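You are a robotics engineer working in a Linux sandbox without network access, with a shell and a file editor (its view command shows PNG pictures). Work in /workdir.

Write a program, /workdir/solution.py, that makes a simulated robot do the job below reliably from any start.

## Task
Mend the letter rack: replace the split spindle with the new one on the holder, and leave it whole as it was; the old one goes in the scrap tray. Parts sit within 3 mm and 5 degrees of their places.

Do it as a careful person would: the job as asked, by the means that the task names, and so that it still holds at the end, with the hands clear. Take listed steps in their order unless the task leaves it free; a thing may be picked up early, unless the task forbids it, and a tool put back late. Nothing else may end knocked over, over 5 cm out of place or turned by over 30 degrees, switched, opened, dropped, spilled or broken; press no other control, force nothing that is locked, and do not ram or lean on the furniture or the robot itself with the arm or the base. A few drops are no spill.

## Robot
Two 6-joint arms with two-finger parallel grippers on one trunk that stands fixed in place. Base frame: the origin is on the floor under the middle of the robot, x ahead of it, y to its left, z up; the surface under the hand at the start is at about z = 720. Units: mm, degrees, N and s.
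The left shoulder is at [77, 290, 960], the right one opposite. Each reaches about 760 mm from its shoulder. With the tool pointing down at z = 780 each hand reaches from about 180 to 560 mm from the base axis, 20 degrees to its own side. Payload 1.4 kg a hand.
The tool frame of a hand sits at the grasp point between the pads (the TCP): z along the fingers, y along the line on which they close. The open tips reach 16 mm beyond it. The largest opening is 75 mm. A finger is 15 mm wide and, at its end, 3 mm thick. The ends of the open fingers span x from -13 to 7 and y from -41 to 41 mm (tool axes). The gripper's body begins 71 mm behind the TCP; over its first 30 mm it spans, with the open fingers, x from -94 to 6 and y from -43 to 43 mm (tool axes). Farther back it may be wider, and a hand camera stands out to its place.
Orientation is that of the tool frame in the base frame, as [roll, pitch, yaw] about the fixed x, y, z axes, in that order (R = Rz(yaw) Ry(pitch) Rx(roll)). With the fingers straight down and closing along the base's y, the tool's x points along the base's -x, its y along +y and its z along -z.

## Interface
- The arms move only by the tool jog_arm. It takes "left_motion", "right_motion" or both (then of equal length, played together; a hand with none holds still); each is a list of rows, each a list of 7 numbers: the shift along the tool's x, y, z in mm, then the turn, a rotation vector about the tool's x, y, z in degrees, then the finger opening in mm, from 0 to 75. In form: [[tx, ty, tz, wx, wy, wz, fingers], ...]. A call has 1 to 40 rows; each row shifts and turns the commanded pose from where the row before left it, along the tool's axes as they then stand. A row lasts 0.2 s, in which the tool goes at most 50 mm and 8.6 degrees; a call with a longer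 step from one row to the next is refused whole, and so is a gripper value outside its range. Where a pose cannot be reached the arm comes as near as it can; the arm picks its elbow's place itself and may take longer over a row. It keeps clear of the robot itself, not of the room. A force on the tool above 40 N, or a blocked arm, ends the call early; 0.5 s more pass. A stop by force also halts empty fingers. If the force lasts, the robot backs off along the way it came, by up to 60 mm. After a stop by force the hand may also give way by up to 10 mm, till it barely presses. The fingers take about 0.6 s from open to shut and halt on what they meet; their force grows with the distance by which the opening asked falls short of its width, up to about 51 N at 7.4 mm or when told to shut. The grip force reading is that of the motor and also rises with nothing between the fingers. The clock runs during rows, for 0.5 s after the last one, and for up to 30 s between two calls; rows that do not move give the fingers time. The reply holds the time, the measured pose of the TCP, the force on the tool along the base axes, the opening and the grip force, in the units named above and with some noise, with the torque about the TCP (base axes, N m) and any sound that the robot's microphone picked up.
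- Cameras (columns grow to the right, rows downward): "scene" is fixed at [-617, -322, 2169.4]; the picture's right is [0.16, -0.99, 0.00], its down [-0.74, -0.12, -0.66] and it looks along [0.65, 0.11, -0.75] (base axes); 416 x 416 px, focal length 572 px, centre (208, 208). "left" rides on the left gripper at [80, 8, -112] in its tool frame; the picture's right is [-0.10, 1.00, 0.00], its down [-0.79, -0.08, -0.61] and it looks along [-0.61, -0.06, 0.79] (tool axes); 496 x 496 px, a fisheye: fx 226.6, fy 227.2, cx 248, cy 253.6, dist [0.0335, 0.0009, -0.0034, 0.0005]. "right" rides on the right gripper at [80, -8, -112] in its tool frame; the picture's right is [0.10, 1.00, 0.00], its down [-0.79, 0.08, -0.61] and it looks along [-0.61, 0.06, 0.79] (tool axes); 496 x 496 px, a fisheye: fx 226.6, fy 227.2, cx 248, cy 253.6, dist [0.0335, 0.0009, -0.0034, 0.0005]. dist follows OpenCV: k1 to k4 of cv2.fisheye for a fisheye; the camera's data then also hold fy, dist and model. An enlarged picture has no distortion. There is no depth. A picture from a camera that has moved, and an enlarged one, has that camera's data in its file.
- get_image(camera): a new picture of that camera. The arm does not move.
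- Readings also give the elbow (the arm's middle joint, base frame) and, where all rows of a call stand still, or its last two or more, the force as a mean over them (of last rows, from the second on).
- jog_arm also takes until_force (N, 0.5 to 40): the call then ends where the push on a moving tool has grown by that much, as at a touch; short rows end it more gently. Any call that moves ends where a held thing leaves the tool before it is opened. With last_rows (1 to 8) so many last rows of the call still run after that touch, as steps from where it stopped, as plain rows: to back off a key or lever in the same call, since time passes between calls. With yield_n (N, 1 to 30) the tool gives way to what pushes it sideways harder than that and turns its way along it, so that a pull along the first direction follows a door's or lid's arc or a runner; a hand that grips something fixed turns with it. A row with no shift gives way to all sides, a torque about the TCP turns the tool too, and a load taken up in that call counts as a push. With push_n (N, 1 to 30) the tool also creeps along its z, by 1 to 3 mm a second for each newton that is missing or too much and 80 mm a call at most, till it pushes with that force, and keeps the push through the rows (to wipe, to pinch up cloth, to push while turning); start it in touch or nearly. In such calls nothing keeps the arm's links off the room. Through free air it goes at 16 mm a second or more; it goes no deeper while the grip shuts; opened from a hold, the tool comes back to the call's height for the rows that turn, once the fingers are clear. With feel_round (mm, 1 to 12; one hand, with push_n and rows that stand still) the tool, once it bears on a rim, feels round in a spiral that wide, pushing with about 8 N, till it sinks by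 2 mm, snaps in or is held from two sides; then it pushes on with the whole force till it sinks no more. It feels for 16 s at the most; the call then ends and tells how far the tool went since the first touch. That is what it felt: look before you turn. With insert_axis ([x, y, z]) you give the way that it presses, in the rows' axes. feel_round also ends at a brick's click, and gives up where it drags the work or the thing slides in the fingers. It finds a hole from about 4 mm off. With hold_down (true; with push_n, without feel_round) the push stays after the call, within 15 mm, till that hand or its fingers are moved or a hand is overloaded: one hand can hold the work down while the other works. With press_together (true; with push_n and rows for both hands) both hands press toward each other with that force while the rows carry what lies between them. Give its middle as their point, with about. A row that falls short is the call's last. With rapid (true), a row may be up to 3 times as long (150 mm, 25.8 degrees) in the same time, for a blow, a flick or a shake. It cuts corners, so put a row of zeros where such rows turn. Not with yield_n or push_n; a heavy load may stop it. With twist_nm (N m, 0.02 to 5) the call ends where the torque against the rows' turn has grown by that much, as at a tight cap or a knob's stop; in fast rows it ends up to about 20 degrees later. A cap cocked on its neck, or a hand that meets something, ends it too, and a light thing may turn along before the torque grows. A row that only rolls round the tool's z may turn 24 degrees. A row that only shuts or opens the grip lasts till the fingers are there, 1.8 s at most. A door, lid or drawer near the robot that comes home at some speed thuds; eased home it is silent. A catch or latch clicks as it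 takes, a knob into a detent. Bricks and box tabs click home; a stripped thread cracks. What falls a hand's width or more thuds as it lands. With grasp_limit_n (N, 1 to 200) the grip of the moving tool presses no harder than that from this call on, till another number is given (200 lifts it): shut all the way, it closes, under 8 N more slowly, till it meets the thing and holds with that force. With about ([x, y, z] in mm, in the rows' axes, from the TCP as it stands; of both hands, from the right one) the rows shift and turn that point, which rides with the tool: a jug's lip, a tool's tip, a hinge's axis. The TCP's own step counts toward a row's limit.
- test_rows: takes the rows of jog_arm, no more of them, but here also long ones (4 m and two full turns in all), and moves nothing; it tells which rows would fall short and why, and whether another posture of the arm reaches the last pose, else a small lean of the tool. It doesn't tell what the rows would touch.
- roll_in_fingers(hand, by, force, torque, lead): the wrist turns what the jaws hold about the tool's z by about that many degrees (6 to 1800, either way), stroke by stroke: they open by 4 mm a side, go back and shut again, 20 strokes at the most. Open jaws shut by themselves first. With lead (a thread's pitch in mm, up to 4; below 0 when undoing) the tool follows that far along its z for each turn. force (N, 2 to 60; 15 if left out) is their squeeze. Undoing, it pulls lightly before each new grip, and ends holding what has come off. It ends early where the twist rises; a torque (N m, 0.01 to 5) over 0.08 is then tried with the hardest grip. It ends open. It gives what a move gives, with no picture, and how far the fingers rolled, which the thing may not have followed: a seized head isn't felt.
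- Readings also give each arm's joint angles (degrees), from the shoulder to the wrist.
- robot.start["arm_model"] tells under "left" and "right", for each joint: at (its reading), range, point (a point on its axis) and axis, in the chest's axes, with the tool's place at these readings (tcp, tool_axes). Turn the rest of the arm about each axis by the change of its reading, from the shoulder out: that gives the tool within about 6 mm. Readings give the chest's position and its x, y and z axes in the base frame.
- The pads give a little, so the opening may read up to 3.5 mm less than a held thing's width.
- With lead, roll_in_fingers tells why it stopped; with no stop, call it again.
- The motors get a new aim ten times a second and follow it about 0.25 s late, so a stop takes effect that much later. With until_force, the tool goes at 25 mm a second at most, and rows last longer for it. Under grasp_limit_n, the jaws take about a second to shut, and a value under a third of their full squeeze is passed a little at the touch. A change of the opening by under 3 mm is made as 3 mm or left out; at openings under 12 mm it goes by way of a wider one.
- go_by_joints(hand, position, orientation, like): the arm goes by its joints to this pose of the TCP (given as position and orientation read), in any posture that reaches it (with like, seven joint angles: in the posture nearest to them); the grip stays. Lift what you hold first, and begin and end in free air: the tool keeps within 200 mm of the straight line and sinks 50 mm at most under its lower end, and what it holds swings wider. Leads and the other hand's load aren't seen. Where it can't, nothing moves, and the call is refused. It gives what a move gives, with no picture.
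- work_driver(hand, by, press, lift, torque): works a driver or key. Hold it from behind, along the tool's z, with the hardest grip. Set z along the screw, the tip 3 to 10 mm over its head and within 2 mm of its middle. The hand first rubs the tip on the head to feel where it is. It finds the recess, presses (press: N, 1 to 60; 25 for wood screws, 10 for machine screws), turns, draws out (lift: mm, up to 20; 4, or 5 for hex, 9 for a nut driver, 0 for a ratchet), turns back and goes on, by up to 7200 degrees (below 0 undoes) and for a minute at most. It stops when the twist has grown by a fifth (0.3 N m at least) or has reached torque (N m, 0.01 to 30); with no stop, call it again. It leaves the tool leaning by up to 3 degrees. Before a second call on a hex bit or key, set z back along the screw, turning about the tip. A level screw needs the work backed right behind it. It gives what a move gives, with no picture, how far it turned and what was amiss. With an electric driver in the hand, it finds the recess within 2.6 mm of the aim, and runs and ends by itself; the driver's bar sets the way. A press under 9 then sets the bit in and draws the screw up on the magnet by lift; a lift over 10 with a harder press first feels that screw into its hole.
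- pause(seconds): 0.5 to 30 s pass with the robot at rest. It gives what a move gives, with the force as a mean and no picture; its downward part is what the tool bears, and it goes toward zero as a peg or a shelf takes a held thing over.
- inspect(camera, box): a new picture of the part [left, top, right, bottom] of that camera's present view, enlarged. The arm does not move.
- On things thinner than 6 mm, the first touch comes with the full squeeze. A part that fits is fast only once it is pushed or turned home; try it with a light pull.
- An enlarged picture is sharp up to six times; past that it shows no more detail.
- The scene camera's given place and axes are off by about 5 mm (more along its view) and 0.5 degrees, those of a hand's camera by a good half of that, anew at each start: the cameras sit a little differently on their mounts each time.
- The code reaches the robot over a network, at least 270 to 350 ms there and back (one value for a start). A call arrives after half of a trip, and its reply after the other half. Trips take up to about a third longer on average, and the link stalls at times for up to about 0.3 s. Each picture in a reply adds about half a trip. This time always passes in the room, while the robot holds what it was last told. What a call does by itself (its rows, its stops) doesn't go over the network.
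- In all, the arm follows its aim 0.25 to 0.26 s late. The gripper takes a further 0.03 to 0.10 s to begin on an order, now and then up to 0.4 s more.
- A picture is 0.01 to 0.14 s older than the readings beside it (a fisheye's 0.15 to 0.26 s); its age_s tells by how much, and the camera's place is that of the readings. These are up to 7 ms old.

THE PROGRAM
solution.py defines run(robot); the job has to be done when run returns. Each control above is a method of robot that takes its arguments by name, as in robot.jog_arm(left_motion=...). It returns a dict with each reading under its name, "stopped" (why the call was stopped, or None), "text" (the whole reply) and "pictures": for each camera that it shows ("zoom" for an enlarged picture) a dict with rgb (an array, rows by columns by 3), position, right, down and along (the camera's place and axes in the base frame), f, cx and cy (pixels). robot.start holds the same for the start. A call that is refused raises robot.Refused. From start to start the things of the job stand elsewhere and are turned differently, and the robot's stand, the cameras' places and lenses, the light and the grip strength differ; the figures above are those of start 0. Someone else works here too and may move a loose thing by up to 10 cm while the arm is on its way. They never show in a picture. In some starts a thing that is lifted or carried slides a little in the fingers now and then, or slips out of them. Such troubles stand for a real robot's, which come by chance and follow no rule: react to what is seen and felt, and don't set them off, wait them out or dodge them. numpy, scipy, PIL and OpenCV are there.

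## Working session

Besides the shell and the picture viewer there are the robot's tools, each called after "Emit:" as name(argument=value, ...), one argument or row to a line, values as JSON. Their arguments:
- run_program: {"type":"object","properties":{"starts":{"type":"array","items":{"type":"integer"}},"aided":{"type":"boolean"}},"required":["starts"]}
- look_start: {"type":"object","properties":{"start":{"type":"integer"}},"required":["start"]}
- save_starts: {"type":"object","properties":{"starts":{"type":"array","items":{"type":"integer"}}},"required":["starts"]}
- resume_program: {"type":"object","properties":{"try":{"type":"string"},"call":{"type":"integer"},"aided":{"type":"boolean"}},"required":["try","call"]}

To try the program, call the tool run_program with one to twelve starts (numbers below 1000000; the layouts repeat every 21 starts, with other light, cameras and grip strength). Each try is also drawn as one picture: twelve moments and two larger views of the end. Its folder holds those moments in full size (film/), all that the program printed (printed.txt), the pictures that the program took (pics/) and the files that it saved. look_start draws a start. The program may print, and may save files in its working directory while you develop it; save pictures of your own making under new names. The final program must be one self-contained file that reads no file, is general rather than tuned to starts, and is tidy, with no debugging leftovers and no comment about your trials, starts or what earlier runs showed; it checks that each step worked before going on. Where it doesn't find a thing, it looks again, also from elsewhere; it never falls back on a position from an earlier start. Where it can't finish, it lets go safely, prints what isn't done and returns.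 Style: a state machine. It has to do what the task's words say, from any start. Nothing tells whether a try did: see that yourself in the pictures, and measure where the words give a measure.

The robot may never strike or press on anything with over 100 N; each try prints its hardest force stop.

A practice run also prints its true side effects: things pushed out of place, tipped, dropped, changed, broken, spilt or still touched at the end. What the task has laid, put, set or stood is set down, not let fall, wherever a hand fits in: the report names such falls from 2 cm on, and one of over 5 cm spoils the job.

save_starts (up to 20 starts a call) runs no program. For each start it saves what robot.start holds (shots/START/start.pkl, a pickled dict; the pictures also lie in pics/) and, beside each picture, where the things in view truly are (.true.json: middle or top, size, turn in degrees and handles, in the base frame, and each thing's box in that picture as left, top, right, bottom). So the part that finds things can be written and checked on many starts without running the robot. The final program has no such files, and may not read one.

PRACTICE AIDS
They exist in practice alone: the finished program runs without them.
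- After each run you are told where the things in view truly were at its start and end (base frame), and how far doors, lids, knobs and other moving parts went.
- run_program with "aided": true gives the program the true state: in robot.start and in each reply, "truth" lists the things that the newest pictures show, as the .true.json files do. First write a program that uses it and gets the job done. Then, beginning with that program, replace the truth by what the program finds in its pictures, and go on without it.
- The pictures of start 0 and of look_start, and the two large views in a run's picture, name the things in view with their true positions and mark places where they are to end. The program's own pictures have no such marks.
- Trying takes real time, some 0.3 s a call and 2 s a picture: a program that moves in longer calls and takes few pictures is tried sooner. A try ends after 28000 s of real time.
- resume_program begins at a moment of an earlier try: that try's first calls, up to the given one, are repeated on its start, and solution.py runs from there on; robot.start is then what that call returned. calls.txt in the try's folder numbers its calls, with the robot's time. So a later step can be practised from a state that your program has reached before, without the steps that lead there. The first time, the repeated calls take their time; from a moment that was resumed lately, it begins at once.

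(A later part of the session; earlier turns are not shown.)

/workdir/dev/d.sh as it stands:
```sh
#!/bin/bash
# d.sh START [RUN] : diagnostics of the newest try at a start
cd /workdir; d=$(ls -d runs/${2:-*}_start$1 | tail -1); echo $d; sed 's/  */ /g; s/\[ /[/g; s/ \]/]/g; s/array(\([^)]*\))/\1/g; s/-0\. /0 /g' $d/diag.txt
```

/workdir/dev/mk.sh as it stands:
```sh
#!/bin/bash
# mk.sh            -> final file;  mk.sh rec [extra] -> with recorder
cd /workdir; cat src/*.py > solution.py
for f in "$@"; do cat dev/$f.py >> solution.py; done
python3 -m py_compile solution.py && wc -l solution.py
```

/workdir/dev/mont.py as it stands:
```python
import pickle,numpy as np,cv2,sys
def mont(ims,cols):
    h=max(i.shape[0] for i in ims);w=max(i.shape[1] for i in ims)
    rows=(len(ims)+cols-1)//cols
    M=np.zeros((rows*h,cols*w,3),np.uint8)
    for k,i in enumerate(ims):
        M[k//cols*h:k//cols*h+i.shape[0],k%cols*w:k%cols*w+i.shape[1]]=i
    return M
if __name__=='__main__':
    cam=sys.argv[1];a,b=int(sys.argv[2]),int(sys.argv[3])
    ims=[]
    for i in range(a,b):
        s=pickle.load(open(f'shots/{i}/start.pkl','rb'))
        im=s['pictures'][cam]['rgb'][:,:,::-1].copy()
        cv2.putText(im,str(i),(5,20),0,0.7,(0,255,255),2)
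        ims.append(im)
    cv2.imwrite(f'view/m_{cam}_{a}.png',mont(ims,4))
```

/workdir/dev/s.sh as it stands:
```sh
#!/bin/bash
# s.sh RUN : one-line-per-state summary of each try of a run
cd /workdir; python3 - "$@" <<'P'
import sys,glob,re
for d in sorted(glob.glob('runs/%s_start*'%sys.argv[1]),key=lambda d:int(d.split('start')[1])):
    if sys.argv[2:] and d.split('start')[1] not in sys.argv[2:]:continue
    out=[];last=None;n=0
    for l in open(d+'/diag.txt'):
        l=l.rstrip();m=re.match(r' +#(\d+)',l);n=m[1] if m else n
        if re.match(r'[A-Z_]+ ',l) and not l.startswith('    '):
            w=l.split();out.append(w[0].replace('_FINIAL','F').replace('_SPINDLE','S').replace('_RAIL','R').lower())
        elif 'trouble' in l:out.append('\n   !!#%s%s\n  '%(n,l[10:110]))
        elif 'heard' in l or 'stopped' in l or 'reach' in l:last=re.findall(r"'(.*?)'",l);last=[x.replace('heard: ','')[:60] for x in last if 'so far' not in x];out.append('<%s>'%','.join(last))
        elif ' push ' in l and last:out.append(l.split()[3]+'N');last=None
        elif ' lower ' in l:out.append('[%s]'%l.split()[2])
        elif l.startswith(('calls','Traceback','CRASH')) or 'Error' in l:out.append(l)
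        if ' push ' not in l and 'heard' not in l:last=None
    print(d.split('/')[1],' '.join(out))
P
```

```bash
cd /workdir; cp -r src src_025; bash dev/mk.sh rec x_drop; cat dev/rec.py | head -120
```

```text
2227 solution.py


# ---- dev: recorder and diagnostics
import pickle, time, traceback
np.set_printoptions(precision=1, suppress=True, linewidth=200)
import builtins, sys
_diag = open('diag.txt', 'w') if 'OFFLINE' not in globals() else sys.stdout
def print(*a):
    builtins.print(*a, file=_diag, flush=True)
class Recorder:
    def __init__(s, robot):
        s._r = robot; s.start = robot.start; s.Refused = robot.Refused; s.log = []
    def __getattr__(s, name):
        def call(**kw):
            r = getattr(s._r, name)(**kw)
            s.log.append((name, kw, {**r, 'pictures': {c: {k: v for k, v in p.items() if k != 'rgb'} for c, p in r.get('pictures', {}).items()}}))
            extra = [l for l in r['text'].split('\n') if not l.startswith(('left_', 'right_', 'clock', 'chest', 'left joints', 'right joints', 'stops so far'))]
            if extra and name == 'jog_arm': print('    #%d' % len(s.log), extra)
            return r
        return call
def _wrap(cls, name, after):
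    old = getattr(cls, name)
    def new(self, *a, **k):
        ctx = after(self, *a, **k); next(ctx)
        r = old(self, *a, **k)
        try: ctx.send(r)
        except StopIteration: pass
        return r
    setattr(cls, name, new)
def _n(w): return '#%d' % len(w.robot.log)
def _desc(h, T):
    q, room, _ = h.arm.solve(T); z = T[:3, 2]
    return '%s t%.0f az%.0f q6 %.0f room%.0f' % (h.name[0], np.degrees(np.arccos(min(1, -z[2]))), heading(z), q[5], room)
_snaps = []
def _snap(w, kind, *args):
    if not hasattr(w, '_all'): w._all = list(w.things)
    frames = w._all + [h.grip for h in w.hands]
    ref = lambda x: ('thing', w._all.index(x)) if isinstance(x, Thing) else ('hand', w.hands.index(x)) if isinstance(x, Hand) else [ref(y) for y in x] if isinstance(x, list) else x
    _snaps.append(dict(n=len(w.robot.log), kind=kind, args=[ref(a) for a in args], bare=np.packbits(w.table.bare),
        things=[(frames.index(t.parent) if t.parent else None, t.local, t.known) for t in w._all], spreads=[t.spread for t in w._all],
        hands=[dict(errors=h.errors, mount=h.mount.local, grip=h.grip.local, calibrated=h.calibrated, command=h.command, opening=h.opening) for h in w.hands]))
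def _state(name):
    def f(j, part):
        _snap(j.world, name, part); yield
    return f
for _s in State:
    if _s.name != 'CLEAR': _wrap(Job, _s.name.lower(), _state(_s.name))
def _recover(w, hand, thing, area):
    _snap(w, 'recover', hand, thing, area); t = time.process_time()
    r = yield
    print('    %s recover' % _n(w), thing.name, r and (thing.middle, 'in rack', apply(inverse(w.rack.world), thing.middle), 'lean %.0f' % lean(thing.world), 'askew' * (thing.spread == ASKEW), thing.parent and thing.parent.name), '%.0fs' % (time.process_time() - t))
_wrap(World, 'recover', _recover)
def _look(w, hand, wanted, points=None):
    _snap(w, 'look', hand, wanted, points)
    p = hand.point; g = hand.grip.local; P = {t: t.point for t in w.things}
    f = yield
    out = ' '.join('%s%.1f' % (t.name[:3], f.share(t)) + ('(%.0f)' % norm(t.point - P[t]) if t.parent is None and norm(t.point - P[t]) > 2.5 else '') for t in w.things if f.support(t)[1] > 10)
    if hand.held: out += ' held %d/%d' % f.support(hand.held) + ' grip %s %s' % (hand.grip.local[:3, 3] - PADS, rotvec(hand.grip.local))
    print('    %s look %s%s d%s e%s' % (_n(w), hand.name[0], '' if points is None else 'z', hand.point - p, hand.errors), out)
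_wrap(World, 'look', _look)
def _locate(w, hand, view, thing, *a):
    f = yield
    print('    %s locate %s %s' % (_n(w), hand.name[0], thing.name), f and ('%.2f' % f.share(*w.group(thing)), int(f.support(*w.group(thing))[0]), thing.point, round(heading(thing.world[:3, 0])), round(lean(thing.world))))
_wrap(World, 'locate', _locate)
def _survey(w):
    _snap(w, 'survey')
    yield
    print('    %s survey' % _n(w), [(t.name[:4], *t.point[:2].round().tolist(), round(heading(t.world[:3, 0]))) for t in w.things[:4] if t.known], [h.errors for h in w.hands])
_wrap(World, 'survey', _survey)
def _transfer(p, part):
    r = yield
    print('    transfer', part.name, r and (_desc(r[0], part.world @ r[1]), 'grasp', r[1][:3, 3], round(180 - lean(r[1]))))
_wrap(Planner, 'transfer', _transfer)
def _travel(m, hand, goal):
    yield
    print('    %s travel' % _n(m.world), _desc(hand, goal), goal[:3, 3].round(), 'off', hand.point - goal[:3, 3])
_wrap(Motion, 'travel', _travel)
def _settle(m, hand, frame, goal, level=True):
    n = len(m.world.robot.log)
    yield
    print('    %s settle %d' % (_n(m.world), len(m.world.robot.log) - n), frame.point - goal[:3, 3], rotvec(frame.world @ inverse(goal)))
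_wrap(Motion, 'settle', _settle)
_trace = []
def _steer(m, hand, frame, goal, rise=None):
    yield
    _trace.append('%.0f:%.1f/%.1f/%.0f' % (frame.point[2] - goal[2, 3], norm((frame.point - goal[:3, 3])[:2]), turn_between(goal, frame.world), hand.lag))
_wrap(Motion, 'steer', _steer)
def _guided(tag):
    def f(m, hand, *a):
        del _trace[:]
        r = yield
        print('    %s %s' % (_n(m.world), tag), r and '%.1f' % r, 'gap', hand.gap, ' '.join(_trace))
    return f
_wrap(Motion, 'lower', _guided('lower')); _wrap(Motion, 'lift', _guided('lift'))
def _press(m, forces):
    yield
    print('    %s push' % _n(m.world), *['%s %.0f moved %s F %s' % (p.hand.name[0], f, p.hand.read[:3, 3] - p.commands([0.])[0][:3, 3], np.array(m.world.robot.log[-1][2][p.hand.name + '_wrist_force'])) for p, f in list(forces.items())[::-1]])
_wrap(Motion, 'press', _press)
def _run(robot): Job(robot).run()
def run(robot):
    rec = Recorder(robot); t0 = time.process_time()
    try: _run(rec)
    except Exception: print(traceback.format_exc()); builtins.print('CRASH')
    finally:
        print('calls', len(rec.log), 'cpu %.0f' % (time.process_time() - t0), 'clock', max([r.get('clock', 0) for _, _, r in rec.log] + [0]))
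        if 'OFFLINE' not in globals(): pickle.dump((robot.start, rec.log, _snaps), open('log.pkl', 'wb'))
```

Emit:
run_program(
  starts=[22,13,25,28,31,32,33,34,6,8],
  aided=true,
)

```text
start 22: the program ran to its end; ended at 1027 s after 602 calls; force stops 0; side effects: none; picture: runs/025_start22/film.png
truly, at the start (base frame, mm): letter rack middle [546.0, -193.0, 772.0], turned -161.0 degrees; spindle middle [572.0, -155.0, 768.0], turned -161.0 degrees; spindle middle [529.0, -335.0, 772.0], turned -103.0 degrees; spindle middle [502.0, -179.0, 768.0], turned -161.0 degrees; top rail middle [537.0, -167.0, 804.0], turned -161.0 degrees; ball finial middle [607.0, -143.0, 823.0], turned -161.0 degrees; ball finial middle [467.0, -191.0, 823.0], turned -161.0 degrees; split spindle middle [537.0, -167.0, 768.0], turned -161.0 degrees; tray top [471.0, 80.0, 724.0], turned -160.0 degrees; scrap tray middle [471.0, 80.0, 731.0], turned -160.0 degrees; holder middle [529.0, -335.0, 731.0], turned -103.0 degrees
truly, at the end (base frame, mm): letter rack middle [548.0, -191.0, 772.0], turned -161.0 degrees; spindle middle [574.0, -153.0, 768.0], turned -162.0 degrees; spindle middle [539.0, -165.0, 768.0], turned -116.0 degrees; spindle middle [504.0, -176.0, 768.0], turned -161.0 degrees; top rail middle [539.0, -165.0, 804.0], turned -161.0 degrees; ball finial middle [609.0, -141.0, 823.0], turned 83.0 degrees; ball finial middle [469.0, -188.0, 823.0], turned -161.0 degrees; split spindle middle [495.0, 83.0, 731.0], turned 64.0 degrees; tray top [474.0, 81.0, 724.0], turned -160.0 degrees; holder middle [528.0, -335.0, 731.0], turned -102.0 degrees; scrap tray middle [474.0, 81.0, 731.0], turned -160.0 degrees

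start 13: the program ran to its end; ended at 960 s after 568 calls; force stops 0; side effects: none; picture: runs/025_start13/film.png
truly, at the start (base frame, mm): letter rack middle [455.0, 9.0, 772.0], turned -85.0 degrees; spindle middle [424.0, 43.0, 768.0], turned -85.0 degrees; spindle middle [622.0, -148.0, 772.0], turned -22.0 degrees; spindle middle [430.0, -30.0, 768.0], turned -85.0 degrees; top rail middle [427.0, 6.0, 804.0], turned -85.0 degrees; ball finial middle [421.0, 80.0, 823.0], turned -85.0 degrees; ball finial middle [434.0, -67.0, 823.0], turned -85.0 degrees; split spindle middle [427.0, 6.0, 768.0], turned -85.0 degrees; tray top [318.0, 205.0, 724.0], turned -45.0 degrees; scrap tray middle [318.0, 205.0, 731.0], turned -45.0 degrees; letter rack leaflet middle [581.0, 289.0, 853.0], turned -29.0 degrees; holder middle [622.0, -148.0, 731.0], turned -22.0 degrees
truly, at the end (base frame, mm): letter rack middle [455.0, 11.0, 772.0], turned -85.0 degrees; spindle middle [424.0, 45.0, 768.0], turned -84.0 degrees; spindle middle [428.0, 8.0, 768.0], turned -10.0 degrees; spindle middle [430.0, -29.0, 768.0], turned -85.0 degrees; top rail middle [428.0, 8.0, 804.0], turned -85.0 degrees; ball finial middle [421.0, 82.0, 823.0], turned -83.0 degrees; ball finial middle [434.0, -65.0, 823.0], turned 62.0 degrees; split spindle middle [322.0, 210.0, 731.0], turned 14.0 degrees; tray top [321.0, 201.0, 724.0], turned -45.0 degrees; scrap tray middle [321.0, 201.0, 731.0], turned -45.0 degrees; letter rack leaflet middle [581.0, 289.0, 853.0], turned -29.0 degrees

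start 25: the program ran to its end; ended at 844 s after 551 calls; force stops 0; side effects: none; picture: runs/025_start25/film.png
truly, at the start (base frame, mm): letter rack middle [447.0, -96.0, 772.0], turned -48.0 degrees; spindle middle [402.0, -87.0, 768.0], turned -48.0 degrees; spindle middle [660.0, 28.0, 772.0], turned -18.0 degrees; spindle middle [451.0, -142.0, 768.0], turned -48.0 degrees; top rail middle [426.0, -114.0, 804.0], turned -48.0 degrees; ball finial middle [377.0, -60.0, 823.0], turned -48.0 degrees; ball finial middle [476.0, -169.0, 823.0], turned -48.0 degrees; split spindle middle [426.0, -114.0, 768.0], turned -48.0 degrees; tray top [348.0, 181.0, 724.0], turned -161.0 degrees; scrap tray middle [348.0, 181.0, 731.0], turned -161.0 degrees; holder middle [660.0, 28.0, 731.0], turned -18.0 degrees
truly, at the end (base frame, mm): letter rack middle [447.0, -95.0, 772.0], turned -48.0 degrees; spindle middle [401.0, -86.0, 768.0], turned -49.0 degrees; spindle middle [426.0, -114.0, 768.0], turned -48.0 degrees; spindle middle [451.0, -141.0, 768.0], turned -48.0 degrees; top rail middle [426.0, -114.0, 804.0], turned 132.0 degrees; ball finial middle [376.0, -59.0, 823.0], turned -33.0 degrees; ball finial middle [476.0, -169.0, 823.0], turned -47.0 degrees; split spindle middle [368.0, 198.0, 731.0], turned -51.0 degrees; tray top [352.0, 183.0, 724.0], turned -161.0 degrees; scrap tray middle [352.0, 183.0, 731.0], turned -161.0 degrees

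start 28: the program ran to its end; ended at 935 s after 548 calls; force stops 0; side effects: none; picture: runs/025_start28/film.png
truly, at the start (base frame, mm): letter rack middle [526.0, 20.0, 772.0], turned -91.0 degrees; spindle middle [499.0, 57.0, 768.0], turned -91.0 degrees; spindle middle [534.0, -156.0, 772.0], turned -81.0 degrees; spindle middle [498.0, -17.0, 768.0], turned -91.0 degrees; top rail middle [498.0, 20.0, 804.0], turned -91.0 degrees; ball finial middle [499.0, 94.0, 823.0], turned -91.0 degrees; ball finial middle [497.0, -54.0, 823.0], turned -91.0 degrees; split spindle middle [498.0, 20.0, 768.0], turned -91.0 degrees; tray top [520.0, 320.0, 724.0], turned -90.0 degrees; holder middle [534.0, -156.0, 731.0], turned -81.0 degrees
truly, at the end (base frame, mm): letter rack middle [524.0, 19.0, 772.0], turned -91.0 degrees; spindle middle [497.0, 57.0, 768.0], turned -91.0 degrees; spindle middle [497.0, 20.0, 768.0], turned -91.0 degrees; spindle middle [495.0, -17.0, 768.0], turned -91.0 degrees; top rail middle [496.0, 20.0, 804.0], turned 89.0 degrees; ball finial middle [498.0, 94.0, 823.0], turned -91.0 degrees; ball finial middle [494.0, -54.0, 823.0], turned -105.0 degrees; split spindle middle [509.0, 341.0, 731.0], turned -178.0 degrees; tray top [521.0, 321.0, 724.0], turned -90.0 degrees; scrap tray middle [521.0, 321.0, 731.0], turned -90.0 degrees; holder middle [532.0, -156.0, 731.0], turned -81.0 degrees

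start 31: the program ran to its end; ended at 760 s after 512 calls; force stops 0; side effects: none; picture: runs/025_start31/film.png
truly, at the start (base frame, mm): letter rack middle [445.0, 12.0, 772.0], turned -83.0 degrees; spindle middle [413.0, 46.0, 768.0], turned -83.0 degrees; spindle middle [596.0, -67.0, 772.0], turned -69.0 degrees; spindle middle [422.0, -28.0, 768.0], turned -83.0 degrees; top rail middle [417.0, 9.0, 804.0], turned -83.0 degrees; ball finial middle [408.0, 82.0, 823.0], turned -83.0 degrees; ball finial middle [427.0, -65.0, 823.0], turned -83.0 degrees; split spindle middle [417.0, 9.0, 768.0], turned -83.0 degrees; tray top [334.0, 221.0, 724.0], turned 9.0 degrees; scrap tray middle [334.0, 221.0, 731.0], turned 9.0 degrees; letter rack leaflet middle [665.0, 224.0, 853.0], turned -52.0 degrees; holder middle [596.0, -67.0, 731.0], turned -69.0 degrees
truly, at the end (base frame, mm): letter rack middle [444.0, 14.0, 772.0], turned -83.0 degrees; spindle middle [411.0, 47.0, 768.0], turned -83.0 degrees; spindle middle [416.0, 10.0, 768.0], turned -83.0 degrees; spindle middle [421.0, -27.0, 768.0], turned -83.0 degrees; top rail middle [416.0, 10.0, 804.0], turned -83.0 degrees; ball finial middle [407.0, 84.0, 823.0], turned -83.0 degrees; ball finial middle [425.0, -63.0, 823.0], turned -69.0 degrees; split spindle middle [358.0, 228.0, 731.0], turned 116.0 degrees; tray top [336.0, 223.0, 724.0], turned 9.0 degrees; scrap tray middle [336.0, 223.0, 731.0], turned 9.0 degrees

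start 32: the program ran to its end; ended at 1029 s after 671 calls; force stops 0; side effects: none; picture: runs/025_start32/film.png
truly, at the start (base frame, mm): letter rack middle [466.0, -115.0, 772.0], turned -15.0 degrees; spindle middle [423.0, -132.0, 768.0], turned -15.0 degrees; spindle middle [626.0, 83.0, 772.0], turned -22.0 degrees; spindle middle [494.0, -151.0, 768.0], turned -15.0 degrees; top rail middle [459.0, -142.0, 804.0], turned -15.0 degrees; ball finial middle [387.0, -122.0, 823.0], turned -15.0 degrees; ball finial middle [530.0, -161.0, 823.0], turned -15.0 degrees; split spindle middle [459.0, -142.0, 768.0], turned -15.0 degrees; tray top [477.0, 164.0, 724.0], turned -2.0 degrees; scrap tray middle [477.0, 164.0, 731.0], turned -2.0 degrees
truly, at the end (base frame, mm): letter rack middle [464.0, -114.0, 772.0], turned -16.0 degrees; spindle middle [421.0, -131.0, 768.0], turned -16.0 degrees; spindle middle [457.0, -142.0, 768.0], turned -31.0 degrees; spindle middle [492.0, -152.0, 768.0], turned -16.0 degrees; top rail middle [456.0, -142.0, 804.0], turned -16.0 degrees; ball finial middle [385.0, -121.0, 823.0], turned -16.0 degrees; ball finial middle [528.0, -161.0, 823.0], turned 30.0 degrees; split spindle middle [501.0, 170.0, 731.0], turned 5.0 degrees; tray top [479.0, 165.0, 724.0], turned -2.0 degrees; scrap tray middle [479.0, 165.0, 731.0], turned -2.0 degrees; letter rack leaflet middle [631.0, 331.0, 853.0], turned -43.0 degrees

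start 33: the program ran to its end; ended at 1073 s after 614 calls; force stops 0; side effects: none; picture: runs/025_start33/film.png
truly, at the start (base frame, mm): letter rack middle [387.0, 1.0, 772.0], turned -116.0 degrees; spindle middle [378.0, 46.0, 768.0], turned -116.0 degrees; spindle middle [573.0, -110.0, 772.0], turned -62.0 degrees; spindle middle [345.0, -20.0, 768.0], turned -116.0 degrees; top rail middle [362.0, 13.0, 804.0], turned -116.0 degrees; ball finial middle [394.0, 80.0, 823.0], turned -116.0 degrees; ball finial middle [329.0, -54.0, 823.0], turned -116.0 degrees; split spindle middle [362.0, 13.0, 768.0], turned -116.0 degrees; tray top [312.0, 196.0, 724.0], turned 69.0 degrees; scrap tray middle [312.0, 196.0, 731.0], turned 69.0 degrees; holder middle [573.0, -110.0, 731.0], turned -62.0 degrees; letter rack leaflet middle [569.0, 350.0, 853.0], turned -61.0 degrees
truly, at the end (base frame, mm): letter rack middle [386.0, 0.0, 772.0], turned -116.0 degrees; spindle middle [378.0, 46.0, 768.0], turned -116.0 degrees; spindle middle [361.0, 12.0, 768.0], turned -131.0 degrees; spindle middle [345.0, -21.0, 768.0], turned -117.0 degrees; top rail middle [361.0, 12.0, 804.0], turned 64.0 degrees; ball finial middle [394.0, 79.0, 823.0], turned -117.0 degrees; ball finial middle [329.0, -54.0, 823.0], turned -101.0 degrees; split spindle middle [311.0, 172.0, 731.0], turned -72.0 degrees; tray top [311.0, 192.0, 724.0], turned 69.0 degrees; scrap tray middle [311.0, 192.0, 731.0], turned 69.0 degrees; letter rack leaflet middle [569.0, 350.0, 853.0], turned -61.0 degrees

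start 34: the program ran to its end; ended at 817 s after 530 calls; force stops 0; side effects: none; picture: runs/025_start34/film.png
truly, at the start (base frame, mm): letter rack middle [455.0, 9.0, 772.0], turned -85.0 degrees; spindle middle [424.0, 43.0, 768.0], turned -85.0 degrees; spindle middle [622.0, -148.0, 772.0], turned -22.0 degrees; spindle middle [430.0, -31.0, 768.0], turned -85.0 degrees; top rail middle [427.0, 6.0, 804.0], turned -85.0 degrees; ball finial middle [421.0, 80.0, 823.0], turned -85.0 degrees; ball finial middle [434.0, -68.0, 823.0], turned -85.0 degrees; split spindle middle [427.0, 6.0, 768.0], turned -85.0 degrees; tray top [318.0, 205.0, 724.0], turned -45.0 degrees; scrap tray middle [318.0, 205.0, 731.0], turned -45.0 degrees; letter rack leaflet middle [581.0, 289.0, 853.0], turned -29.0 degrees; holder middle [622.0, -148.0, 731.0], turned -22.0 degrees
truly, at the end (base frame, mm): letter rack middle [456.0, 10.0, 772.0], turned -85.0 degrees; spindle middle [425.0, 45.0, 768.0], turned -85.0 degrees; spindle middle [428.0, 8.0, 768.0], turned -10.0 degrees; spindle middle [431.0, -29.0, 768.0], turned -85.0 degrees; top rail middle [428.0, 7.0, 804.0], turned 94.0 degrees; ball finial middle [422.0, 81.0, 823.0], turned -85.0 degrees; ball finial middle [434.0, -66.0, 823.0], turned -85.0 degrees; split spindle middle [298.0, 215.0, 731.0], turned -134.0 degrees; tray top [318.0, 207.0, 724.0], turned -45.0 degrees; scrap tray middle [318.0, 207.0, 731.0], turned -45.0 degrees; letter rack leaflet middle [581.0, 289.0, 853.0], turned -29.0 degrees

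start 6: the program ran to its end; ended at 921 s after 597 calls; force stops 0; side effects: none; picture: runs/025_start6/film.png
truly, at the start (base frame, mm): letter rack middle [545.0, 55.0, 772.0], turned -86.0 degrees; spindle middle [515.0, 91.0, 768.0], turned -86.0 degrees; spindle middle [538.0, -253.0, 772.0], turned -67.0 degrees; spindle middle [520.0, 17.0, 768.0], turned -86.0 degrees; top rail middle [517.0, 54.0, 804.0], turned -86.0 degrees; ball finial middle [513.0, 128.0, 823.0], turned -86.0 degrees; ball finial middle [522.0, -20.0, 823.0], turned -86.0 degrees; split spindle middle [517.0, 54.0, 768.0], turned -86.0 degrees; tray top [570.0, 270.0, 724.0], turned -90.0 degrees; scrap tray middle [570.0, 270.0, 731.0], turned -90.0 degrees; holder middle [538.0, -253.0, 731.0], turned -67.0 degrees
truly, at the end (base frame, mm): letter rack middle [545.0, 56.0, 772.0], turned -87.0 degrees; spindle middle [515.0, 91.0, 768.0], turned -87.0 degrees; spindle middle [517.0, 54.0, 768.0], turned 150.0 degrees; spindle middle [519.0, 17.0, 768.0], turned -86.0 degrees; top rail middle [517.0, 54.0, 804.0], turned -87.0 degrees; ball finial middle [513.0, 128.0, 823.0], turned 79.0 degrees; ball finial middle [521.0, -20.0, 823.0], turned 3.0 degrees; split spindle middle [576.0, 249.0, 731.0], turned -171.0 degrees; tray top [571.0, 269.0, 724.0], turned -90.0 degrees; holder middle [538.0, -253.0, 731.0], turned -67.0 degrees; scrap tray middle [571.0, 269.0, 731.0], turned -90.0 degrees

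start 8: the program ran to its end; ended at 932 s after 601 calls; force stops 0; side effects: none; picture: runs/025_start8/film.png
truly, at the start (base frame, mm): letter rack middle [408.0, 6.0, 772.0], turned -119.0 degrees; spindle middle [401.0, 52.0, 768.0], turned -119.0 degrees; spindle middle [573.0, -139.0, 772.0], turned -61.0 degrees; spindle middle [365.0, -13.0, 768.0], turned -119.0 degrees; top rail middle [383.0, 19.0, 804.0], turned -119.0 degrees; ball finial middle [419.0, 84.0, 823.0], turned -119.0 degrees; ball finial middle [347.0, -45.0, 823.0], turned -119.0 degrees; split spindle middle [383.0, 19.0, 768.0], turned -119.0 degrees; tray top [318.0, 205.0, 724.0], turned -45.0 degrees; scrap tray middle [318.0, 205.0, 731.0], turned -45.0 degrees; holder middle [573.0, -139.0, 731.0], turned -61.0 degrees; letter rack leaflet middle [657.0, 304.0, 853.0], turned -48.0 degrees
truly, at the end (base frame, mm): letter rack middle [407.0, 6.0, 772.0], turned -119.0 degrees; spindle middle [401.0, 52.0, 768.0], turned -119.0 degrees; spindle middle [383.0, 20.0, 768.0], turned -122.0 degrees; spindle middle [365.0, -13.0, 768.0], turned -119.0 degrees; top rail middle [383.0, 20.0, 804.0], turned -119.0 degrees; ball finial middle [395.0, 118.0, 731.0], turned 49.0 degrees; ball finial middle [452.0, -174.0, 733.0], turned -120.0 degrees; split spindle middle [330.0, 182.0, 731.0], turned 26.0 degrees; tray top [321.0, 200.0, 724.0], turned -45.0 degrees; scrap tray middle [321.0, 200.0, 731.0], turned -45.0 degrees; letter rack leaflet middle [657.0, 304.0, 853.0], turned -48.0 degrees
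```

```bash
cd /workdir; bash dev/s.sh 025; ls runs/025_start8; cat runs/025_start8/printed.txt | head
```

```text
025_start6 pullf [-1.0] <pop> 11N park [-1.6] pullf [0.2] <pop> 11N park [-1.1] liftr park 
   !!#185 (injected drop of the rail at [515.  55. 855.], in rack [  3.  -4. 135.])
   
   !!#185 the rail slipped out
   seek liftr park [1.2] scrap 
   !!#275 (injected drop of the split spindle at [513.  53. 855.], in rack [  5.  -5. 135.])
   <thud> 
   !!#277 the split spindle slipped out
   seek scrap [-2.4] fits <stopped in row 7 (right hand): the held thing left the tool;> 
   !!#363 the new spindle slipped out
   seek fits [8.5] [-0.8] fitr [25.1] [-0.8] fitf [0.3] <snap> 10N fitf [1.4] <snap> 14N calls 597 cpu 100 clock 921.1
025_start8 pullf [-1.7] <pop> 11N park 
   !!#56 (injected drop of the finial at [411. 166. 948.], in rack [-141.  -50.  228.])
   <thud> 
   !!#58 the finial slipped out
   seek pullf [-2.0] <pop> 15N park [-0.6] liftr park [-0.6] scrap [-2.8] fits 
   !!#280 (injected drop of the new spindle at [ 573. -133.  855.], in rack [ 38. 240. 135.])
   <thud> 
   !!#282 the new spindle slipped out
   seek 
   !!#357 the new spindle is not to be found
   seek fits 
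   !!#382 the new spindle is not to be seen where it was
   seek fits 
   !!#435 the new spindle has moved
   fits 
   !!#443 the new spindle has moved
   fits [-0.7] fitr [0.0] fitf 
   !!#555 the finial has moved
   fitf 
   !!#576 there is no place to set the finial down
   fitf 
   !!#576 there is no place to set the finial down
   park 
   !!#576 there is no place to set the finial down
   fitf 
   !!#576 there is no place to set the finial down
   fitf 
   !!#576 there is no place to set the finial down
   fitf 
   !!#576 there is no place to set the finial down
   fitf 
   !!#576 there is no place to set the finial down
   
   !!#576 there is no place to set the finial down
   [17.5] calls 601 cpu 116 clock 932.0
025_start13 pullf [0.3] <pop> 7N park [0.4] pullf [2.0] <pop> 9N park <stopped in row 7 (right hand): the held thing left the tool;> 
   !!#124 the finial slipped out
   seek liftr park 
   !!#167 (injected drop of the rail at [349. -29. 845.], in rack [ 30. -80. 125.])
   <thud> 
   !!#168 the rail slipped out
   seek scrap [-3.2] fits [-0.4] fitr 
   !!#309 (injected drop of the rail at [354. -30. 855.], in rack [ 30. -75. 135.])
   <thud> 
   !!#311 the rail slipped out
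   seek fitr 
   !!#341 the fingers missed the rail
   seek fitr [0.0] fitf [1.6] <snap> 10N fitf [7.8] [0.8] <snap> 10N 
   !!#542 not seen in its place: split spindle
   seek calls 568 cpu 122 clock 959.6
025_start22 pullf [0.1] <pop> 13N park [0.0] pullf [-0.9] <pop> 15N park [-0.8] liftr park [0.5] scrap [-1.9] fits [0.1] fitr 
   !!#334 (injected drop of the rail at [ 508. -112.  856.], in rack [ 11. -62. 136.])
   <thud> 
   !!#336 the rail slipped out
   seek fitr 
   !!#353 the rail has moved
   fitr 
   !!#373 (injected drop of the rail at [530. -45. 857.], in rack [ -31. -118.  137.])
   <thud> 
   !!#374 the rail slipped out
   seek fitr [-0.2] fitf [5.2] [-0.4] <snap> 20N fitf [0.9] <snap> 22N 
   !!#571 not seen in its place: split spindle
   seek calls 602 cpu 119 clock 1026.6
025_start25 pullf [-1.9] <pop> 15N park [-2.2] pullf [-1.2] <pop> 11N park [-1.7] liftr park [-0.6] scrap [-0.5] fits [-1.7] fitr 
   !!#341 the rail has moved
   fitr [0.1] fitf [0.9] <snap> 20N fitf [-0.5] <snap> 17N 
   !!#536 not seen in its place: split spindle
   seek calls 551 cpu 94 clock 843.7
025_start28 pullf [-0.1] <pop> 9N park [-0.7] pullf [-3.5] <pop> 13N park [-1.1] liftr park 
   !!#185 (injected drop of the rail at [361.   5. 857.], in rack [  18. -143.  137.])
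   <thud> 
   !!#187 the rail slipped out
   seek scrap [-2.1] fits [-0.4] fitr 
   !!#314 the fingers missed the rail
   seek fitr [-0.5] fitf 
   !!#396 (injected drop of the finial at [391. 131. 858.], in rack [-112. -118.  138.])
   <thud> 
   !!#397 the finial slipped out
   seek fitf [1.8] <snap> 12N fitf 
   !!#464 the finial is not to be seen where it was
   seek fitf [7.5] [0.8] <snap> 20N calls 548 cpu 102 clock 934.6
025_start31 pullf [-0.6] <pop> 11N park [-1.1] pullf [0.0] <pop> 11N park [-1.1] liftr park [-0.7] scrap [-3.0] fits [-0.2] fitr [1.1] fitf [0.5] <snap> 12N fitf [1.6] <snap> 17N 
   !!#493 not seen in its place: split spindle
   seek calls 512 cpu 81 clock 759.7
025_start32 pullf [1.4] <pop> 9N park [0.5] pullf [-0.5] <pop> 9N park [-2.2] liftr park 
   !!#186 (injected drop of the rail at [ 458. -136.  855.], in rack [ -2.   2. 135.])
   
   !!#186 the rail slipped out
   seek liftr park [1.2] scrap [-2.5] fits [-0.8] fitr 
   !!#384 (injected drop of the rail at [ 548. -251.  853.], in rack [114. -89. 133.])
   <thud> 
   !!#386 the rail slipped out
   seek fitr [21.4] [21.0] [21.3] [20.5] [22.2] [20.8] [22.5] [22.1] [0.4] fitf [-0.7] <snap> 10N fitf [7.4] [1.1] <snap> 20N calls 671 cpu 106 clock 1028.5
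025_start33 pullf [-0.4] <pop> 9N park [-1.3] pullf [-0.2] <pop> 13N park [-0.9] liftr park [-2.2] scrap [-2.0] fits [-0.3] fitr 
   !!#353 (injected drop of the rail at [248. 396. 855.], in rack [-298. -264.  135.])
   <thud> 
   !!#355 the rail slipped out
   seek fitr 
   !!#419 the rail has moved
   fitr [0.9] fitf [1.0] <snap> 12N fitf [0.5] <snap> 10N <> 
   !!#595 a pose is out of reach
   calls 614 cpu 174 clock 1072.4
025_start34 pullf [0.8] <pop> 9N park [0.4] pullf [8.1] 
   !!#93 the fingertips missed the rail
   pullf [-1.1] <pop> 7N park [-1.5] liftr park [0.0] scrap [-0.0] fits [-0.4] fitr 
   !!#343 the rail has moved
   fitr [0.5] fitf [2.0] <snap> 14N fitf [0.9] <snap> 10N 
   !!#515 not seen in its place: split spindle
   seek calls 530 cpu 96 clock 816.7
calls.txt
diag.txt
film
film.png
log.pkl
pics
printed.txt
solution.py
```

```bash
cd /workdir; bash dev/d.sh 8 025 | sed -n '/#5[45][0-9]/,$p' | cut -c1-260 | head -50
```

```text
 #541 lower 0.0 gap 19.4 36:1.7/0.4/2 31:1.5/0.2/0 30:1.1/0.2/1 27:0.4/0.2/1 26:1.0/0.3/2 23:0.3/0.3/2 21:0.3/0.3/2 18:0.6/0.3/2 15:0.5/0.3/1 13:0.3/0.3/2 11:0.5/0.3/2 9:0.1/0.4/2 6:0.2/0.3/2 3:0.3/0.3/2 1:0.7/0.3/2 1:0.6/0.3/5 1:0.4/0.3/7 -1:0.4/0.0/9
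 #546 look lz d[0.8 0.3 -1.] e[0.1 0.1 0.5 -1.5 -0.9 0.1] rac0.9 hol0.7 tra0.8 new0.8 rai0.9 fin0.7 fin0.8 spl0.0 spi0.8 spi0.8
FIT_FINIAL finial
 transfer finial ('l t0 az0 q6 78 room35', 'grasp', [-1.3, -2.2, 23.6], 0)
 #549 travel l t0 az0 q6 78 room28 [418. 135. 875.] off [-1. -1.3 -3.3]
 #551 look l d[0.9 2.6 2.2] e[-0.3 -0.2 0.5 -1.4 -0.8 -0.5] rac0.9 hol0.6 tra0.7 new0.7 rai0.7 fin0.6 spl0.2 spi0.7 spi0.7
 #555 locate l finial ('0.77', 108, [423.1, 152.5, 728.4], -100, 82)
 #555 look lz d[0.9 0.6 -0.8] e[-0.3 -0.1 0.5 -1.6 -0.6 -0.5] rac0.9 tra0.8 new0.3 rai1.0 fin0.8(17) spl0.1 spi0.7
 trouble: the finial has moved
FIT_FINIAL finial
 transfer finial ('l t11 az104 q6 100 room18', 'grasp', [-7.3, 0.4, 20.1], 72)
 #559 travel l t11 az104 q6 100 room18 [420. 134. 875.] off [0.3 -0.2 1.6]
 #561 look l d[-0.7 -0.5 1.5] e[-0.4 -0.3 0.5 -1.4 -0.9 -0.3] rac0.9 tra0.8 rai0.8 fin0.6 spl0.2
 #564 look lz d[0.3 0.6 -1.7] e[-0.4 0. 0.3 -1.4 -0.7 -0.6] rac0.7 tra0.7 rai1.0 fin0.8 spl0.3
 #565 settle 1 [-0.2 -0.1 19.9] [0.2 0 -0.5]
 #569 settle 3 [-0.3 0 -0.] [0 -0.3 -0.3]
 #574 lift None gap 19.1 1:1.1/0.2/0 2:1.3/0.5/-3 5:1.0/0.2/-3 8:0.9/0.2/-4
 #576 look lz d[0.7 -0.5 -0.] e[-0.4 0. 0.2 -1.6 -0.8 -0.6] rac0.7 tra0.8 rai1.0 fin0.6 spl0.2 spi0.8 held 11/14 grip [1.5 0.2 1.3] [0.1 -59.9 -0.3]
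 trouble: there is no place to set the finial down
FIT_FINIAL finial
 trouble: there is no place to set the finial down
PARK finial
 trouble: there is no place to set the finial down
FIT_FINIAL finial
 trouble: there is no place to set the finial down
FIT_FINIAL finial
 trouble: there is no place to set the finial down
FIT_FINIAL finial
 trouble: there is no place to set the finial down
FIT_FINIAL finial
 trouble: there is no place to set the finial down
 trouble: there is no place to set the finial down
 #597 lower 17.5 gap 19.1 25:0.8/0.1/2 23:1.0/0.2/3 21:1.5/0.3/3 18:0.5/0.2/2 18:0.7/0.3/4 18:0.6/0.3/7 -0:0.2/0.0/9
 #601 travel l t30 az0 q6 -5 room22 [300. 320. 1060.] off [0.3 -1.5 0.7]
Not done: FIT_FINIAL (finial), FIT_FINIAL (finial), CHECK
calls 601 cpu 116 clock 932.0
```

```bash
cd /workdir; for s in 31 34 33; do bash dev/d.sh $s 025 | sed -n '/^CHECK/,$p' | cut -c1-240 | head -30; done; cat dev/rl.py dev/pv.py
```

```text
CHECK 
 #474 travel r t30 az0 q6 -5 room22 [300. -320. 1060.] off [2.4 1.4 1.1]
 #475 travel l t0 az0 q6 -89 room29 [317. 195. 908.] off [0.5 0.6 1.9]
 #478 look lz d[-1. -0.3 -2.1] e[-0.4 0.6 -0.9 -0.6 1.5 0.5] rac0.7 hol0.7 tra0.7 rai0.8 fin0.9 fin0.5 spl0.3 spi0.4
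 #479 travel l t0 az0 q6 -73 room24 [339. 67. 908.] off [0.6 0 0.8]
 #481 look lz d[2.2 2.6 0.8] e[-0.9 0.3 -0.8 -0.7 1.6 0.2] rac0.8 hol0.7 tra0.8 rai0.8 fin0.8 fin0.6 spl0.5
 #482 travel l t0 az0 q6 -94 room24 [312. 224. 908.] off [0.2 -3. -0.9]
 #484 look lz d[-1.5 -2.8 -0.6] e[-0.4 0.4 -0.7 -0.7 1.2 0.3] rac0.7 hol0.6 tra0.7 rai0.8 fin0.8 fin0.4 spl0.2 spi0.4
 #485 travel l t0 az0 q6 -29 room29 [185. 119. 908.] off [1.4 1.3 -0.3]
 #487 look lz d[3.8 1.3 -0.4] e[-0.7 0.6 -0.7 -0.9 2.3 0.2] rac0.8 hol0.8 tra0.7 new0.7 rai0.8 fin0.9 fin0.6 spl0.3 spi0.6 spi0.8
 #488 travel l t0 az0 q6 -99 room17 [481. 182. 908.] off [-0.4 -0.9 1.9]
 #490 look lz d[-2.7 -4.5 1.2] e[-0.4 0.3 -0.7 -0.7 1.3 0.4] rac0.5 hol0.8 tra0.6 spl0.3 spi0.1
 #491 travel l t0 az0 q6 -92 room26 [307. 353. 908.] off [0.2 -0.8 -0.2]
 #493 look lz d[-0.6 -1.6 -0.] e[-0.3 0.3 -0.8 -0.5 0.9 0.6] rac0.5 hol0.9 tra0.7 spl0.3
 trouble: not seen in its place: split spindle
SEEK split spindle
 #496 travel l t0 az0 q6 35 room23 [406. 247. 908.] off [-1.5 1.7 1.4]
 #497 look l d[0.6 3.6 -0.3] e[-0.5 0.3 -0.8 -0.5 1.6 0.4] rac0.8 hol0.7 tra0.7 new0.7 rai0.6 fin0.8 spi0.6 spi0.7
 #499 locate l split spindle ('0.89', 203, [333.1, 204.4, 730.3], 40, 90)
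 #499 recover split spindle ([365.3, 231.1, 731.5], 'in rack', [-223.2, -29.5, 11.5], 'lean 90', '', 'tray') 0s
CHECK 
 #500 travel l t0 az0 q6 88 room29 [350. 266. 908.] off [0.7 -0.3 -1.]
 #502 look lz d[-1.4 -1.6 -1.4] e[-0.2 0.4 -0.6 -0.5 1.6 0.3] rac0.7 tra0.8 spl0.8
 #503 travel l t30 az0 q6 -5 room22 [300. 320. 1060.] off [-0.1 -0.5 -1.5]
 #504 travel r t0 az0 q6 70 room20 [338. -18. 909.] off [-1.8 0.2 0.5]
 #507 look rz d[0.6 -1. -0.3] e[0.7 -0.5 0.3 -3.5 1. 0.4] rac1.0 hol0.6 tra0.7 new0.7 rai0.9 fin0.9 spl0.8 spi0.7 spi0.9
 #508 travel r t30 az0 q6 -5 room22 [300. -320. 1060.] off [0.8 1.6 -1.3]
 #509 travel l t15 az-60 q6 -24 room16 [438. 36. 933.] off [1.1 2.9 2.2]
 #511 look lz d[3.1 4. 2.4] e[-0.6 0.2 -0.7 -0.5 2.3 0.3] rac0.9 hol0.7 tra0.7 new0.8 rai0.9 fin0.9 fin0.7 spi0.8
 #512 travel l t30 az0 q6 -5 room22 [300. 320. 1060.] off [1.6 -2.1 0.8]
CHECK 
 #495 travel r t30 az0 q6 -5 room22 [300. -320. 1060.] off [1.7 -0.4 -0.7]
 #496 travel l t0 az0 q6 -83 room29 [294. 177. 908.] off [0.7 1. 0.9]
 #499 look lz d[0.2 1. 1.6] e[1. -0.1 -0.6 0.9 3.6 2.] rac0.7 hol0.7 tra0.9 new0.4 rai0.5 fin0.3 fin0.5 spl0.1 spi0.5 spi0.4
 #500 travel l t0 az0 q6 -76 room25 [407. 258. 908.] off [-0.3 -0.1 -0.5]
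 #502 look lz d[1.7 -2.1 3.3] e[1.1 -0.4 -1.1 1. 3.1 1.9] rac0.7 tra0.8 spl0.1
 #503 travel l t0 az0 q6 -76 room29 [272. 157. 908.] off [1.8 0.5 -0.6]
 #505 look lz d[-0.7 3. -2.8] e[0.9 0. -0.8 1. 3.4 1.8] rac0.7 hol0.7 tra0.9 new0.5 rai0.5 fin0.5 fin0.6 spl0.2 spi0.5 spi0.6
 #506 travel l t0 az0 q6 -85 room17 [433. 89. 908.] off [-1.2 -1.6 2.5]
 #508 look lz d[-0.4 -2.1 -1.4] e[0.9 0.1 -0.7 0.7 2.9 1.9] rac0.5 hol0.7 tra0.8 new0.4 rai0.5 fin0.5 fin0.4 spl0.1 spi0.3 spi0.4
 #509 travel l t0 az0 q6 -79 room25 [232. 311. 908.] off [0.6 0 -0.8]
 #512 locate l tray None
 #512 look lz d[1. 0. 0.1] e[0.7 -0.3 -0.5 0.4 2.7 1.7] rac0.6 hol0.6 tra0.6 fin0.6 spl0.1 spi0.6
 #513 travel l t0 az0 q6 -24 room28 [190. 51. 908.] off [-0.9 1.1 0.3]
 #515 look lz d[0.8 3.8 -1.3] e[0.5 0. -0.4 0.9 3.2 1.7] rac0.9 hol0.8 tra0.7 new0.8 rai0.6 fin0.7 fin0.5 spl0.2 spi0.8 spi0.8
 trouble: not seen in its place: split spindle
SEEK split spindle
 #518 travel l t0 az0 q6 -7 room27 [332. 192. 908.] off [-0.2 -0.3 0.7]
 #519 look l d[1.8 -3. 3.1] e[0.8 -0.3 -0.8 0.8 3. 1.8] rac0.9 tra0.9 new0.5 rai0.4 spi0.4 spi0.6
 #521 locate l split spindle ('0.76', 176, [329.6, 186.8, 731.1], 135, 90)
 #521 recover split spindle ([299.7, 216.4, 731.5], 'in rack', [-219. , -113.3, 11.5], 'lean 90', '', 'tray') 0s
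CHECK 
 #522 travel l t0 az0 q6 64 room28 [347. 241. 908.] off [1.9 -0.7 -0.4]
 #524 look lz d[0.2 -1.5 0.5] e[1.1 -0.4 -0.9 0.8 3. 1.9] rac0.8 tra0.8 new0.6 fin0.8 spl0.8 spi0.5
 #525 travel l t30 az0 q6 -5 room22 [300. 320. 1060.] off [1. -1.1 -1.8]
 #526 travel r t0 az0 q6 -31 room14 [291. 37. 909.] off [-0.6 -1. 0.2]
 #529 look rz d[1.5 0.7 -2.9] e[-1.2 0.8 -0.8 1.4 -2.1 -1.5] rac0.9 hol0.9 tra0.8 new0.8 rai0.6 fin0.7 fin0.9 spl0.3 spi0.8 spi0.7
 #530 travel r t30 az0 q6 -5 room22 [300. -320. 1060.] off [0.8 0.8 -0.5]
The letter rack is mended.
calls 530 cpu 96 clock 816.7
CHECK 
 #578 travel r t30 az0 q6 -5 room22 [300. -320. 1060.] off [0.5 1.2 0.2]
 #579 travel l t0 az0 q6 -79 room29 [280. 163. 908.] off [0.7 -0.6 2.8]
 #582 look lz d[-1. 0.3 0.5] e[-0.4 0.4 -0.8 1.9 -0.4 -4.4] rac0.7 hol0.8 tra0.8 new0.4 rai0.8 fin0.7 fin0.5 spl0.3 spi0.3 spi0.4
 #583 travel l t0 az0 q6 -85 room22 [401. 117. 908.] off [0.3 -1.5 0.3]
 #585 look lz d[-0.4 -1.5 1.4] e[-0.2 0.3 -1. 2.1 -0.5 -4.3] rac0.6 hol0.8 tra0.8 fin0.4 spl0.3
 #586 travel l t0 az0 q6 -76 room29 [252. 174. 908.] off [1.4 0.1 -1.1]
 #588 look lz d[-0.2 1.1 -1.5] e[-0.2 0.5 -0.8 2. -0.3 -4.3] rac0.8 hol0.8 tra0.9 new0.6 rai0.6 fin0.4 fin0.6 spl0.4 spi0.5 spi0.7
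 #589 travel l t0 az0 q6 -58 room23 [261. -1. 908.] off [1. 0.4 -0.2]
 #591 look lz d[2.5 1.2 -1.2] e[-0.5 0.9 -1. 2.1 0 -4.8] rac0.6 hol0.5 tra0.9 new0.5 rai0.6 fin0.8 fin0.4 spl0.4 spi0.8 spi0.2
 #592 travel l t0 az0 q6 -81 room27 [392. 290. 908.] off [-0.1 -0.9 -0.9]
 #594 look lz d[0 -3.3 4.2] e[-0.3 0.2 -1.2 2.5 -0.8 -4.8] tra0.8 spl0.4
 #595 ["left hand out of reach, approached as far as the arm can: row 13 (row 13: the arm would meet the robot's body; short by 6.0 mm and 2.0 degrees)"]
 trouble: a pose is out of reach
CHECK 
 #599 travel l t0 az0 q6 -4 room26 [337. 168. 908.] off [-0.8 0.2 1.3]
 #601 look lz d[0.5 1. -1.3] e[-0.3 0.3 -1.1 2.2 -0.4 -4.7] rac0.8 tra0.9 new0.5 rai0.7 fin0.6 fin0.4 spl0.3 spi0.6 spi0.7
 #602 travel l t0 az0 q6 -57 room17 [420. 108. 908.] off [0.7 1.8 1.8]
 #604 look lz d[1.7 1.7 -1.2] e[-0.7 0.6 -1.2 2.1 -0.4 -4.6] rac0.8 hol0.8 tra0.7 rai0.8 fin0.4 spl0.3
 #605 travel l t0 az0 q6 -3 room28 [309. 179. 908.] off [-0.5 1.2 -0.]
 #607 look lz d[-1.6 -0.9 -0.1] e[-0.3 0.5 -1.1 2.3 -0.4 -4.7] rac0.9 tra0.8 new0.6 rai0.7 fin0.6 spl0.4 spi0.6 spi0.5
 #608 travel l t0 az0 q6 -58 room23 [260. 0. 908.] off [1.4 1.1 1.]
 #610 look lz d[1.4 1.7 -1.9] e[-0.6 0.9 -1.1 2.4 -0.2 -4.9] rac0.6 hol0.4 tra0.8 new0.6 rai0.7 fin0.9 fin0.3 spl0.5 spi0.6 spi0.4
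 #611 travel l t0 az0 q6 67 room28 [279. 84. 908.] off [0.1 -0.4 -1.6]
 #613 look lz d[-0.3 -0.7 -0.8] e[-0.4 0.7 -0.7 1.8 -0.1 -4.8] rac0.9 hol0.7 tra0.8 new0.8 rai0.8 fin0.7 fin0.8 spl0.5 spi0.7 spi0.6
 #614 travel l t30 az0 q6 -5 room22 [300. 320. 1060.] off [1. -0.2 -0.2]
The letter rack is mended.
calls 614 cpu 174 clock 1072.4
from lib import *
from pv import picmap
import types
def rundir(start,run='*'): return sorted(glob.glob(f'/workdir/runs/{run}_start{start}'))[-1]
class Replay:
    "serves logged pictures; a close-up that was not taken is cut from the last wide picture"
    def __init__(s,start,run='*'):
        d=rundir(start,run);s.start,s.L,s.snaps=pickle.load(open(d+'/log.pkl','rb'));s.M=picmap(d);s.n=0;s.Refused=KeyError;s.wide={};s.fake=0;s.views=[]
        s.W=World(s)
    def reply(s,n):
        r=dict(s.L[n-1][2]);r['pictures']={c:{**p,'rgb':cv2.imread(s.M[n])[:,:,::-1].copy()} for c,p in r['pictures'].items()};return r
    def get_image(s,camera):
        n=next(k for k in range(s.n+1,len(s.L)+1) if s.L[k-1][0]=='get_image' and s.L[k-1][1]['camera']==camera)
        s.wide[camera]=n;return s.reply(n)
    def inspect(s,camera,box):
        n=s.wide[camera];best=None
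        for k in range(n+1,len(s.L)+1):
            if s.L[k-1][0] not in('get_image','inspect'):break
            if s.L[k-1][0]=='inspect' and s.L[k-1][1]['camera']==camera:
                e=np.abs(np.array(s.L[k-1][1]['box'])-box).max()
                if e<0.2*(box[2]-box[0]) and (not best or e<best[0]):best=(e,k)
        if best:return s.reply(best[1])
        s.fake+=1;r=s.reply(n);p=r['pictures'][camera];v=View(p,Frame(picture_pose(p)));N=496
        c=v.rays(np.array([[(box[0]+box[2])/2,(box[1]+box[3])/2]],float))[0];R=turn_onto(v.camera.world[:3,2],c)@v.camera.world[:3,:3]
        f=N/2/np.tan((box[2]-box[0])/2/p['f']);g=grid(range(N),range(N))[:,::-1]
        px=v.pixels(v.camera.point+np.c_[(g-N/2+.5)/f,np.ones(len(g))]@R.T*100).reshape(N,N,2).astype(np.float32)
        z=dict(position=p['position'],right=p['right'],down=p['down'],along=p['along'],f=f,cx=N/2,cy=N/2)
        # same axes as the wide picture, shifted centre
        A=v.camera.world[:3,:3];cc=A.T@c;cc=cc[:2]/cc[2];f2=f*(A.T@c)[2]**1.5;z.update(f=f2,cx=N/2-cc[0]*f2,cy=N/2-cc[1]*f2)
        px=v.pixels(v.camera.point+np.c_[(g+.5-[z['cx'],z['cy']])/f2,np.ones(len(g))]@A.T*100).reshape(N,N,2).astype(np.float32)
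        z['rgb']=cv2.remap(p['rgb'],px[...,0],px[...,1],cv2.INTER_CUBIC);r['pictures']={'zoom':z};return r
    def restore(s,sn):
        W=s.W;s.n=sn['n'];frames=W.things+[h.grip for h in W.hands]
        for h,d in zip(W.hands,sn['hands']):
            h.errors,h.mount.local,h.grip.local,h.calibrated,h.command,h.opening=[d[k] for k in('errors','mount','grip','calibrated','command','opening')];h.held=None
            k=next((k for k in range(s.n,0,-1) if h.name+'_position' in s.L[k-1][2]),0);h.take(s.L[k-1][2] if k else s.start)
        for k in range(1,s.n+1):
            if s.L[k-1][0]=='get_image':s.wide[s.L[k-1][1]['camera']]=k
        for t,(p,l,k) in zip(W.things,sn['things']):
            t.parent=None if p is None else frames[p];t.local=l;t.known=k;t.hand=None
            if p is not None and p>=len(W.things):t.hand=W.hands[p-len(W.things)];t.hand.held=t
        for t,sp in zip(W.things,sn.get('spreads',[])):t.spread=sp
        W.table.bare=np.unpackbits(sn['bare'])[:W.table.bare.size].reshape(W.table.bare.shape)
        de=lambda a:(W.things if a[0]=='thing' else W.hands)[a[1]] if isinstance(a,tuple) and isinstance(a[0],str) else [de(b) for b in a] if isinstance(a,list) else a
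        return [de(a) for a in sn['args']]
    def at(s,n,kind=None):
        "restores the last snapshot taken before call n"
        return s.restore([x for x in s.snaps if x['n']<n and (not kind or x['kind']==kind)][-1])
    def last_view(s,hand):
        return View(s.reply(s.wide[hand.name])['pictures'][hand.name],hand.camera)
def shares(W,f): return ' '.join('%s %d/%d'%(t.name[:3],*f.support(t)) for t in W.things if f.support(t)[1]>3)
"pv.py START RUN n n n ... : montage of the pictures of those calls (or the next that has one) -> view/a.png"
import sys,glob,cv2,os
from mont import mont
def picmap(d):
    files=sorted((f for f in glob.glob(d+'/pics/*.png') if not os.path.basename(f).startswith('000_')),key=lambda f:int(os.path.basename(f).split('_')[0]))
    calls=[int(l.split()[0]) for l in open(d+'/calls.txt') if l.split()[-1] in('get_image','inspect')]
    return dict(zip(calls,files))
if __name__=='__main__':
    if os.path.exists('/workdir/view/a.png'):os.remove('/workdir/view/a.png')
    d=sorted(glob.glob(f'/workdir/runs/{sys.argv[2]}_start{sys.argv[1]}'))[-1];ims=[];M=picmap(d);S=int(os.environ.get('S',400))
    for k in sys.argv[3:]:
        n=min(c for c in M if c>=int(k));f=M[n]
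        im=cv2.resize(cv2.imread(f),(S,S),interpolation=cv2.INTER_AREA);cv2.putText(im,'#%d %s'%(n,os.path.basename(f).split('_')[1][:-4]),(5,20),0,.6,(0,255,255),2);ims.append(im)
    cv2.imwrite('/workdir/view/a.png',mont(ims,min(3,len(ims))));print(len(ims))
```

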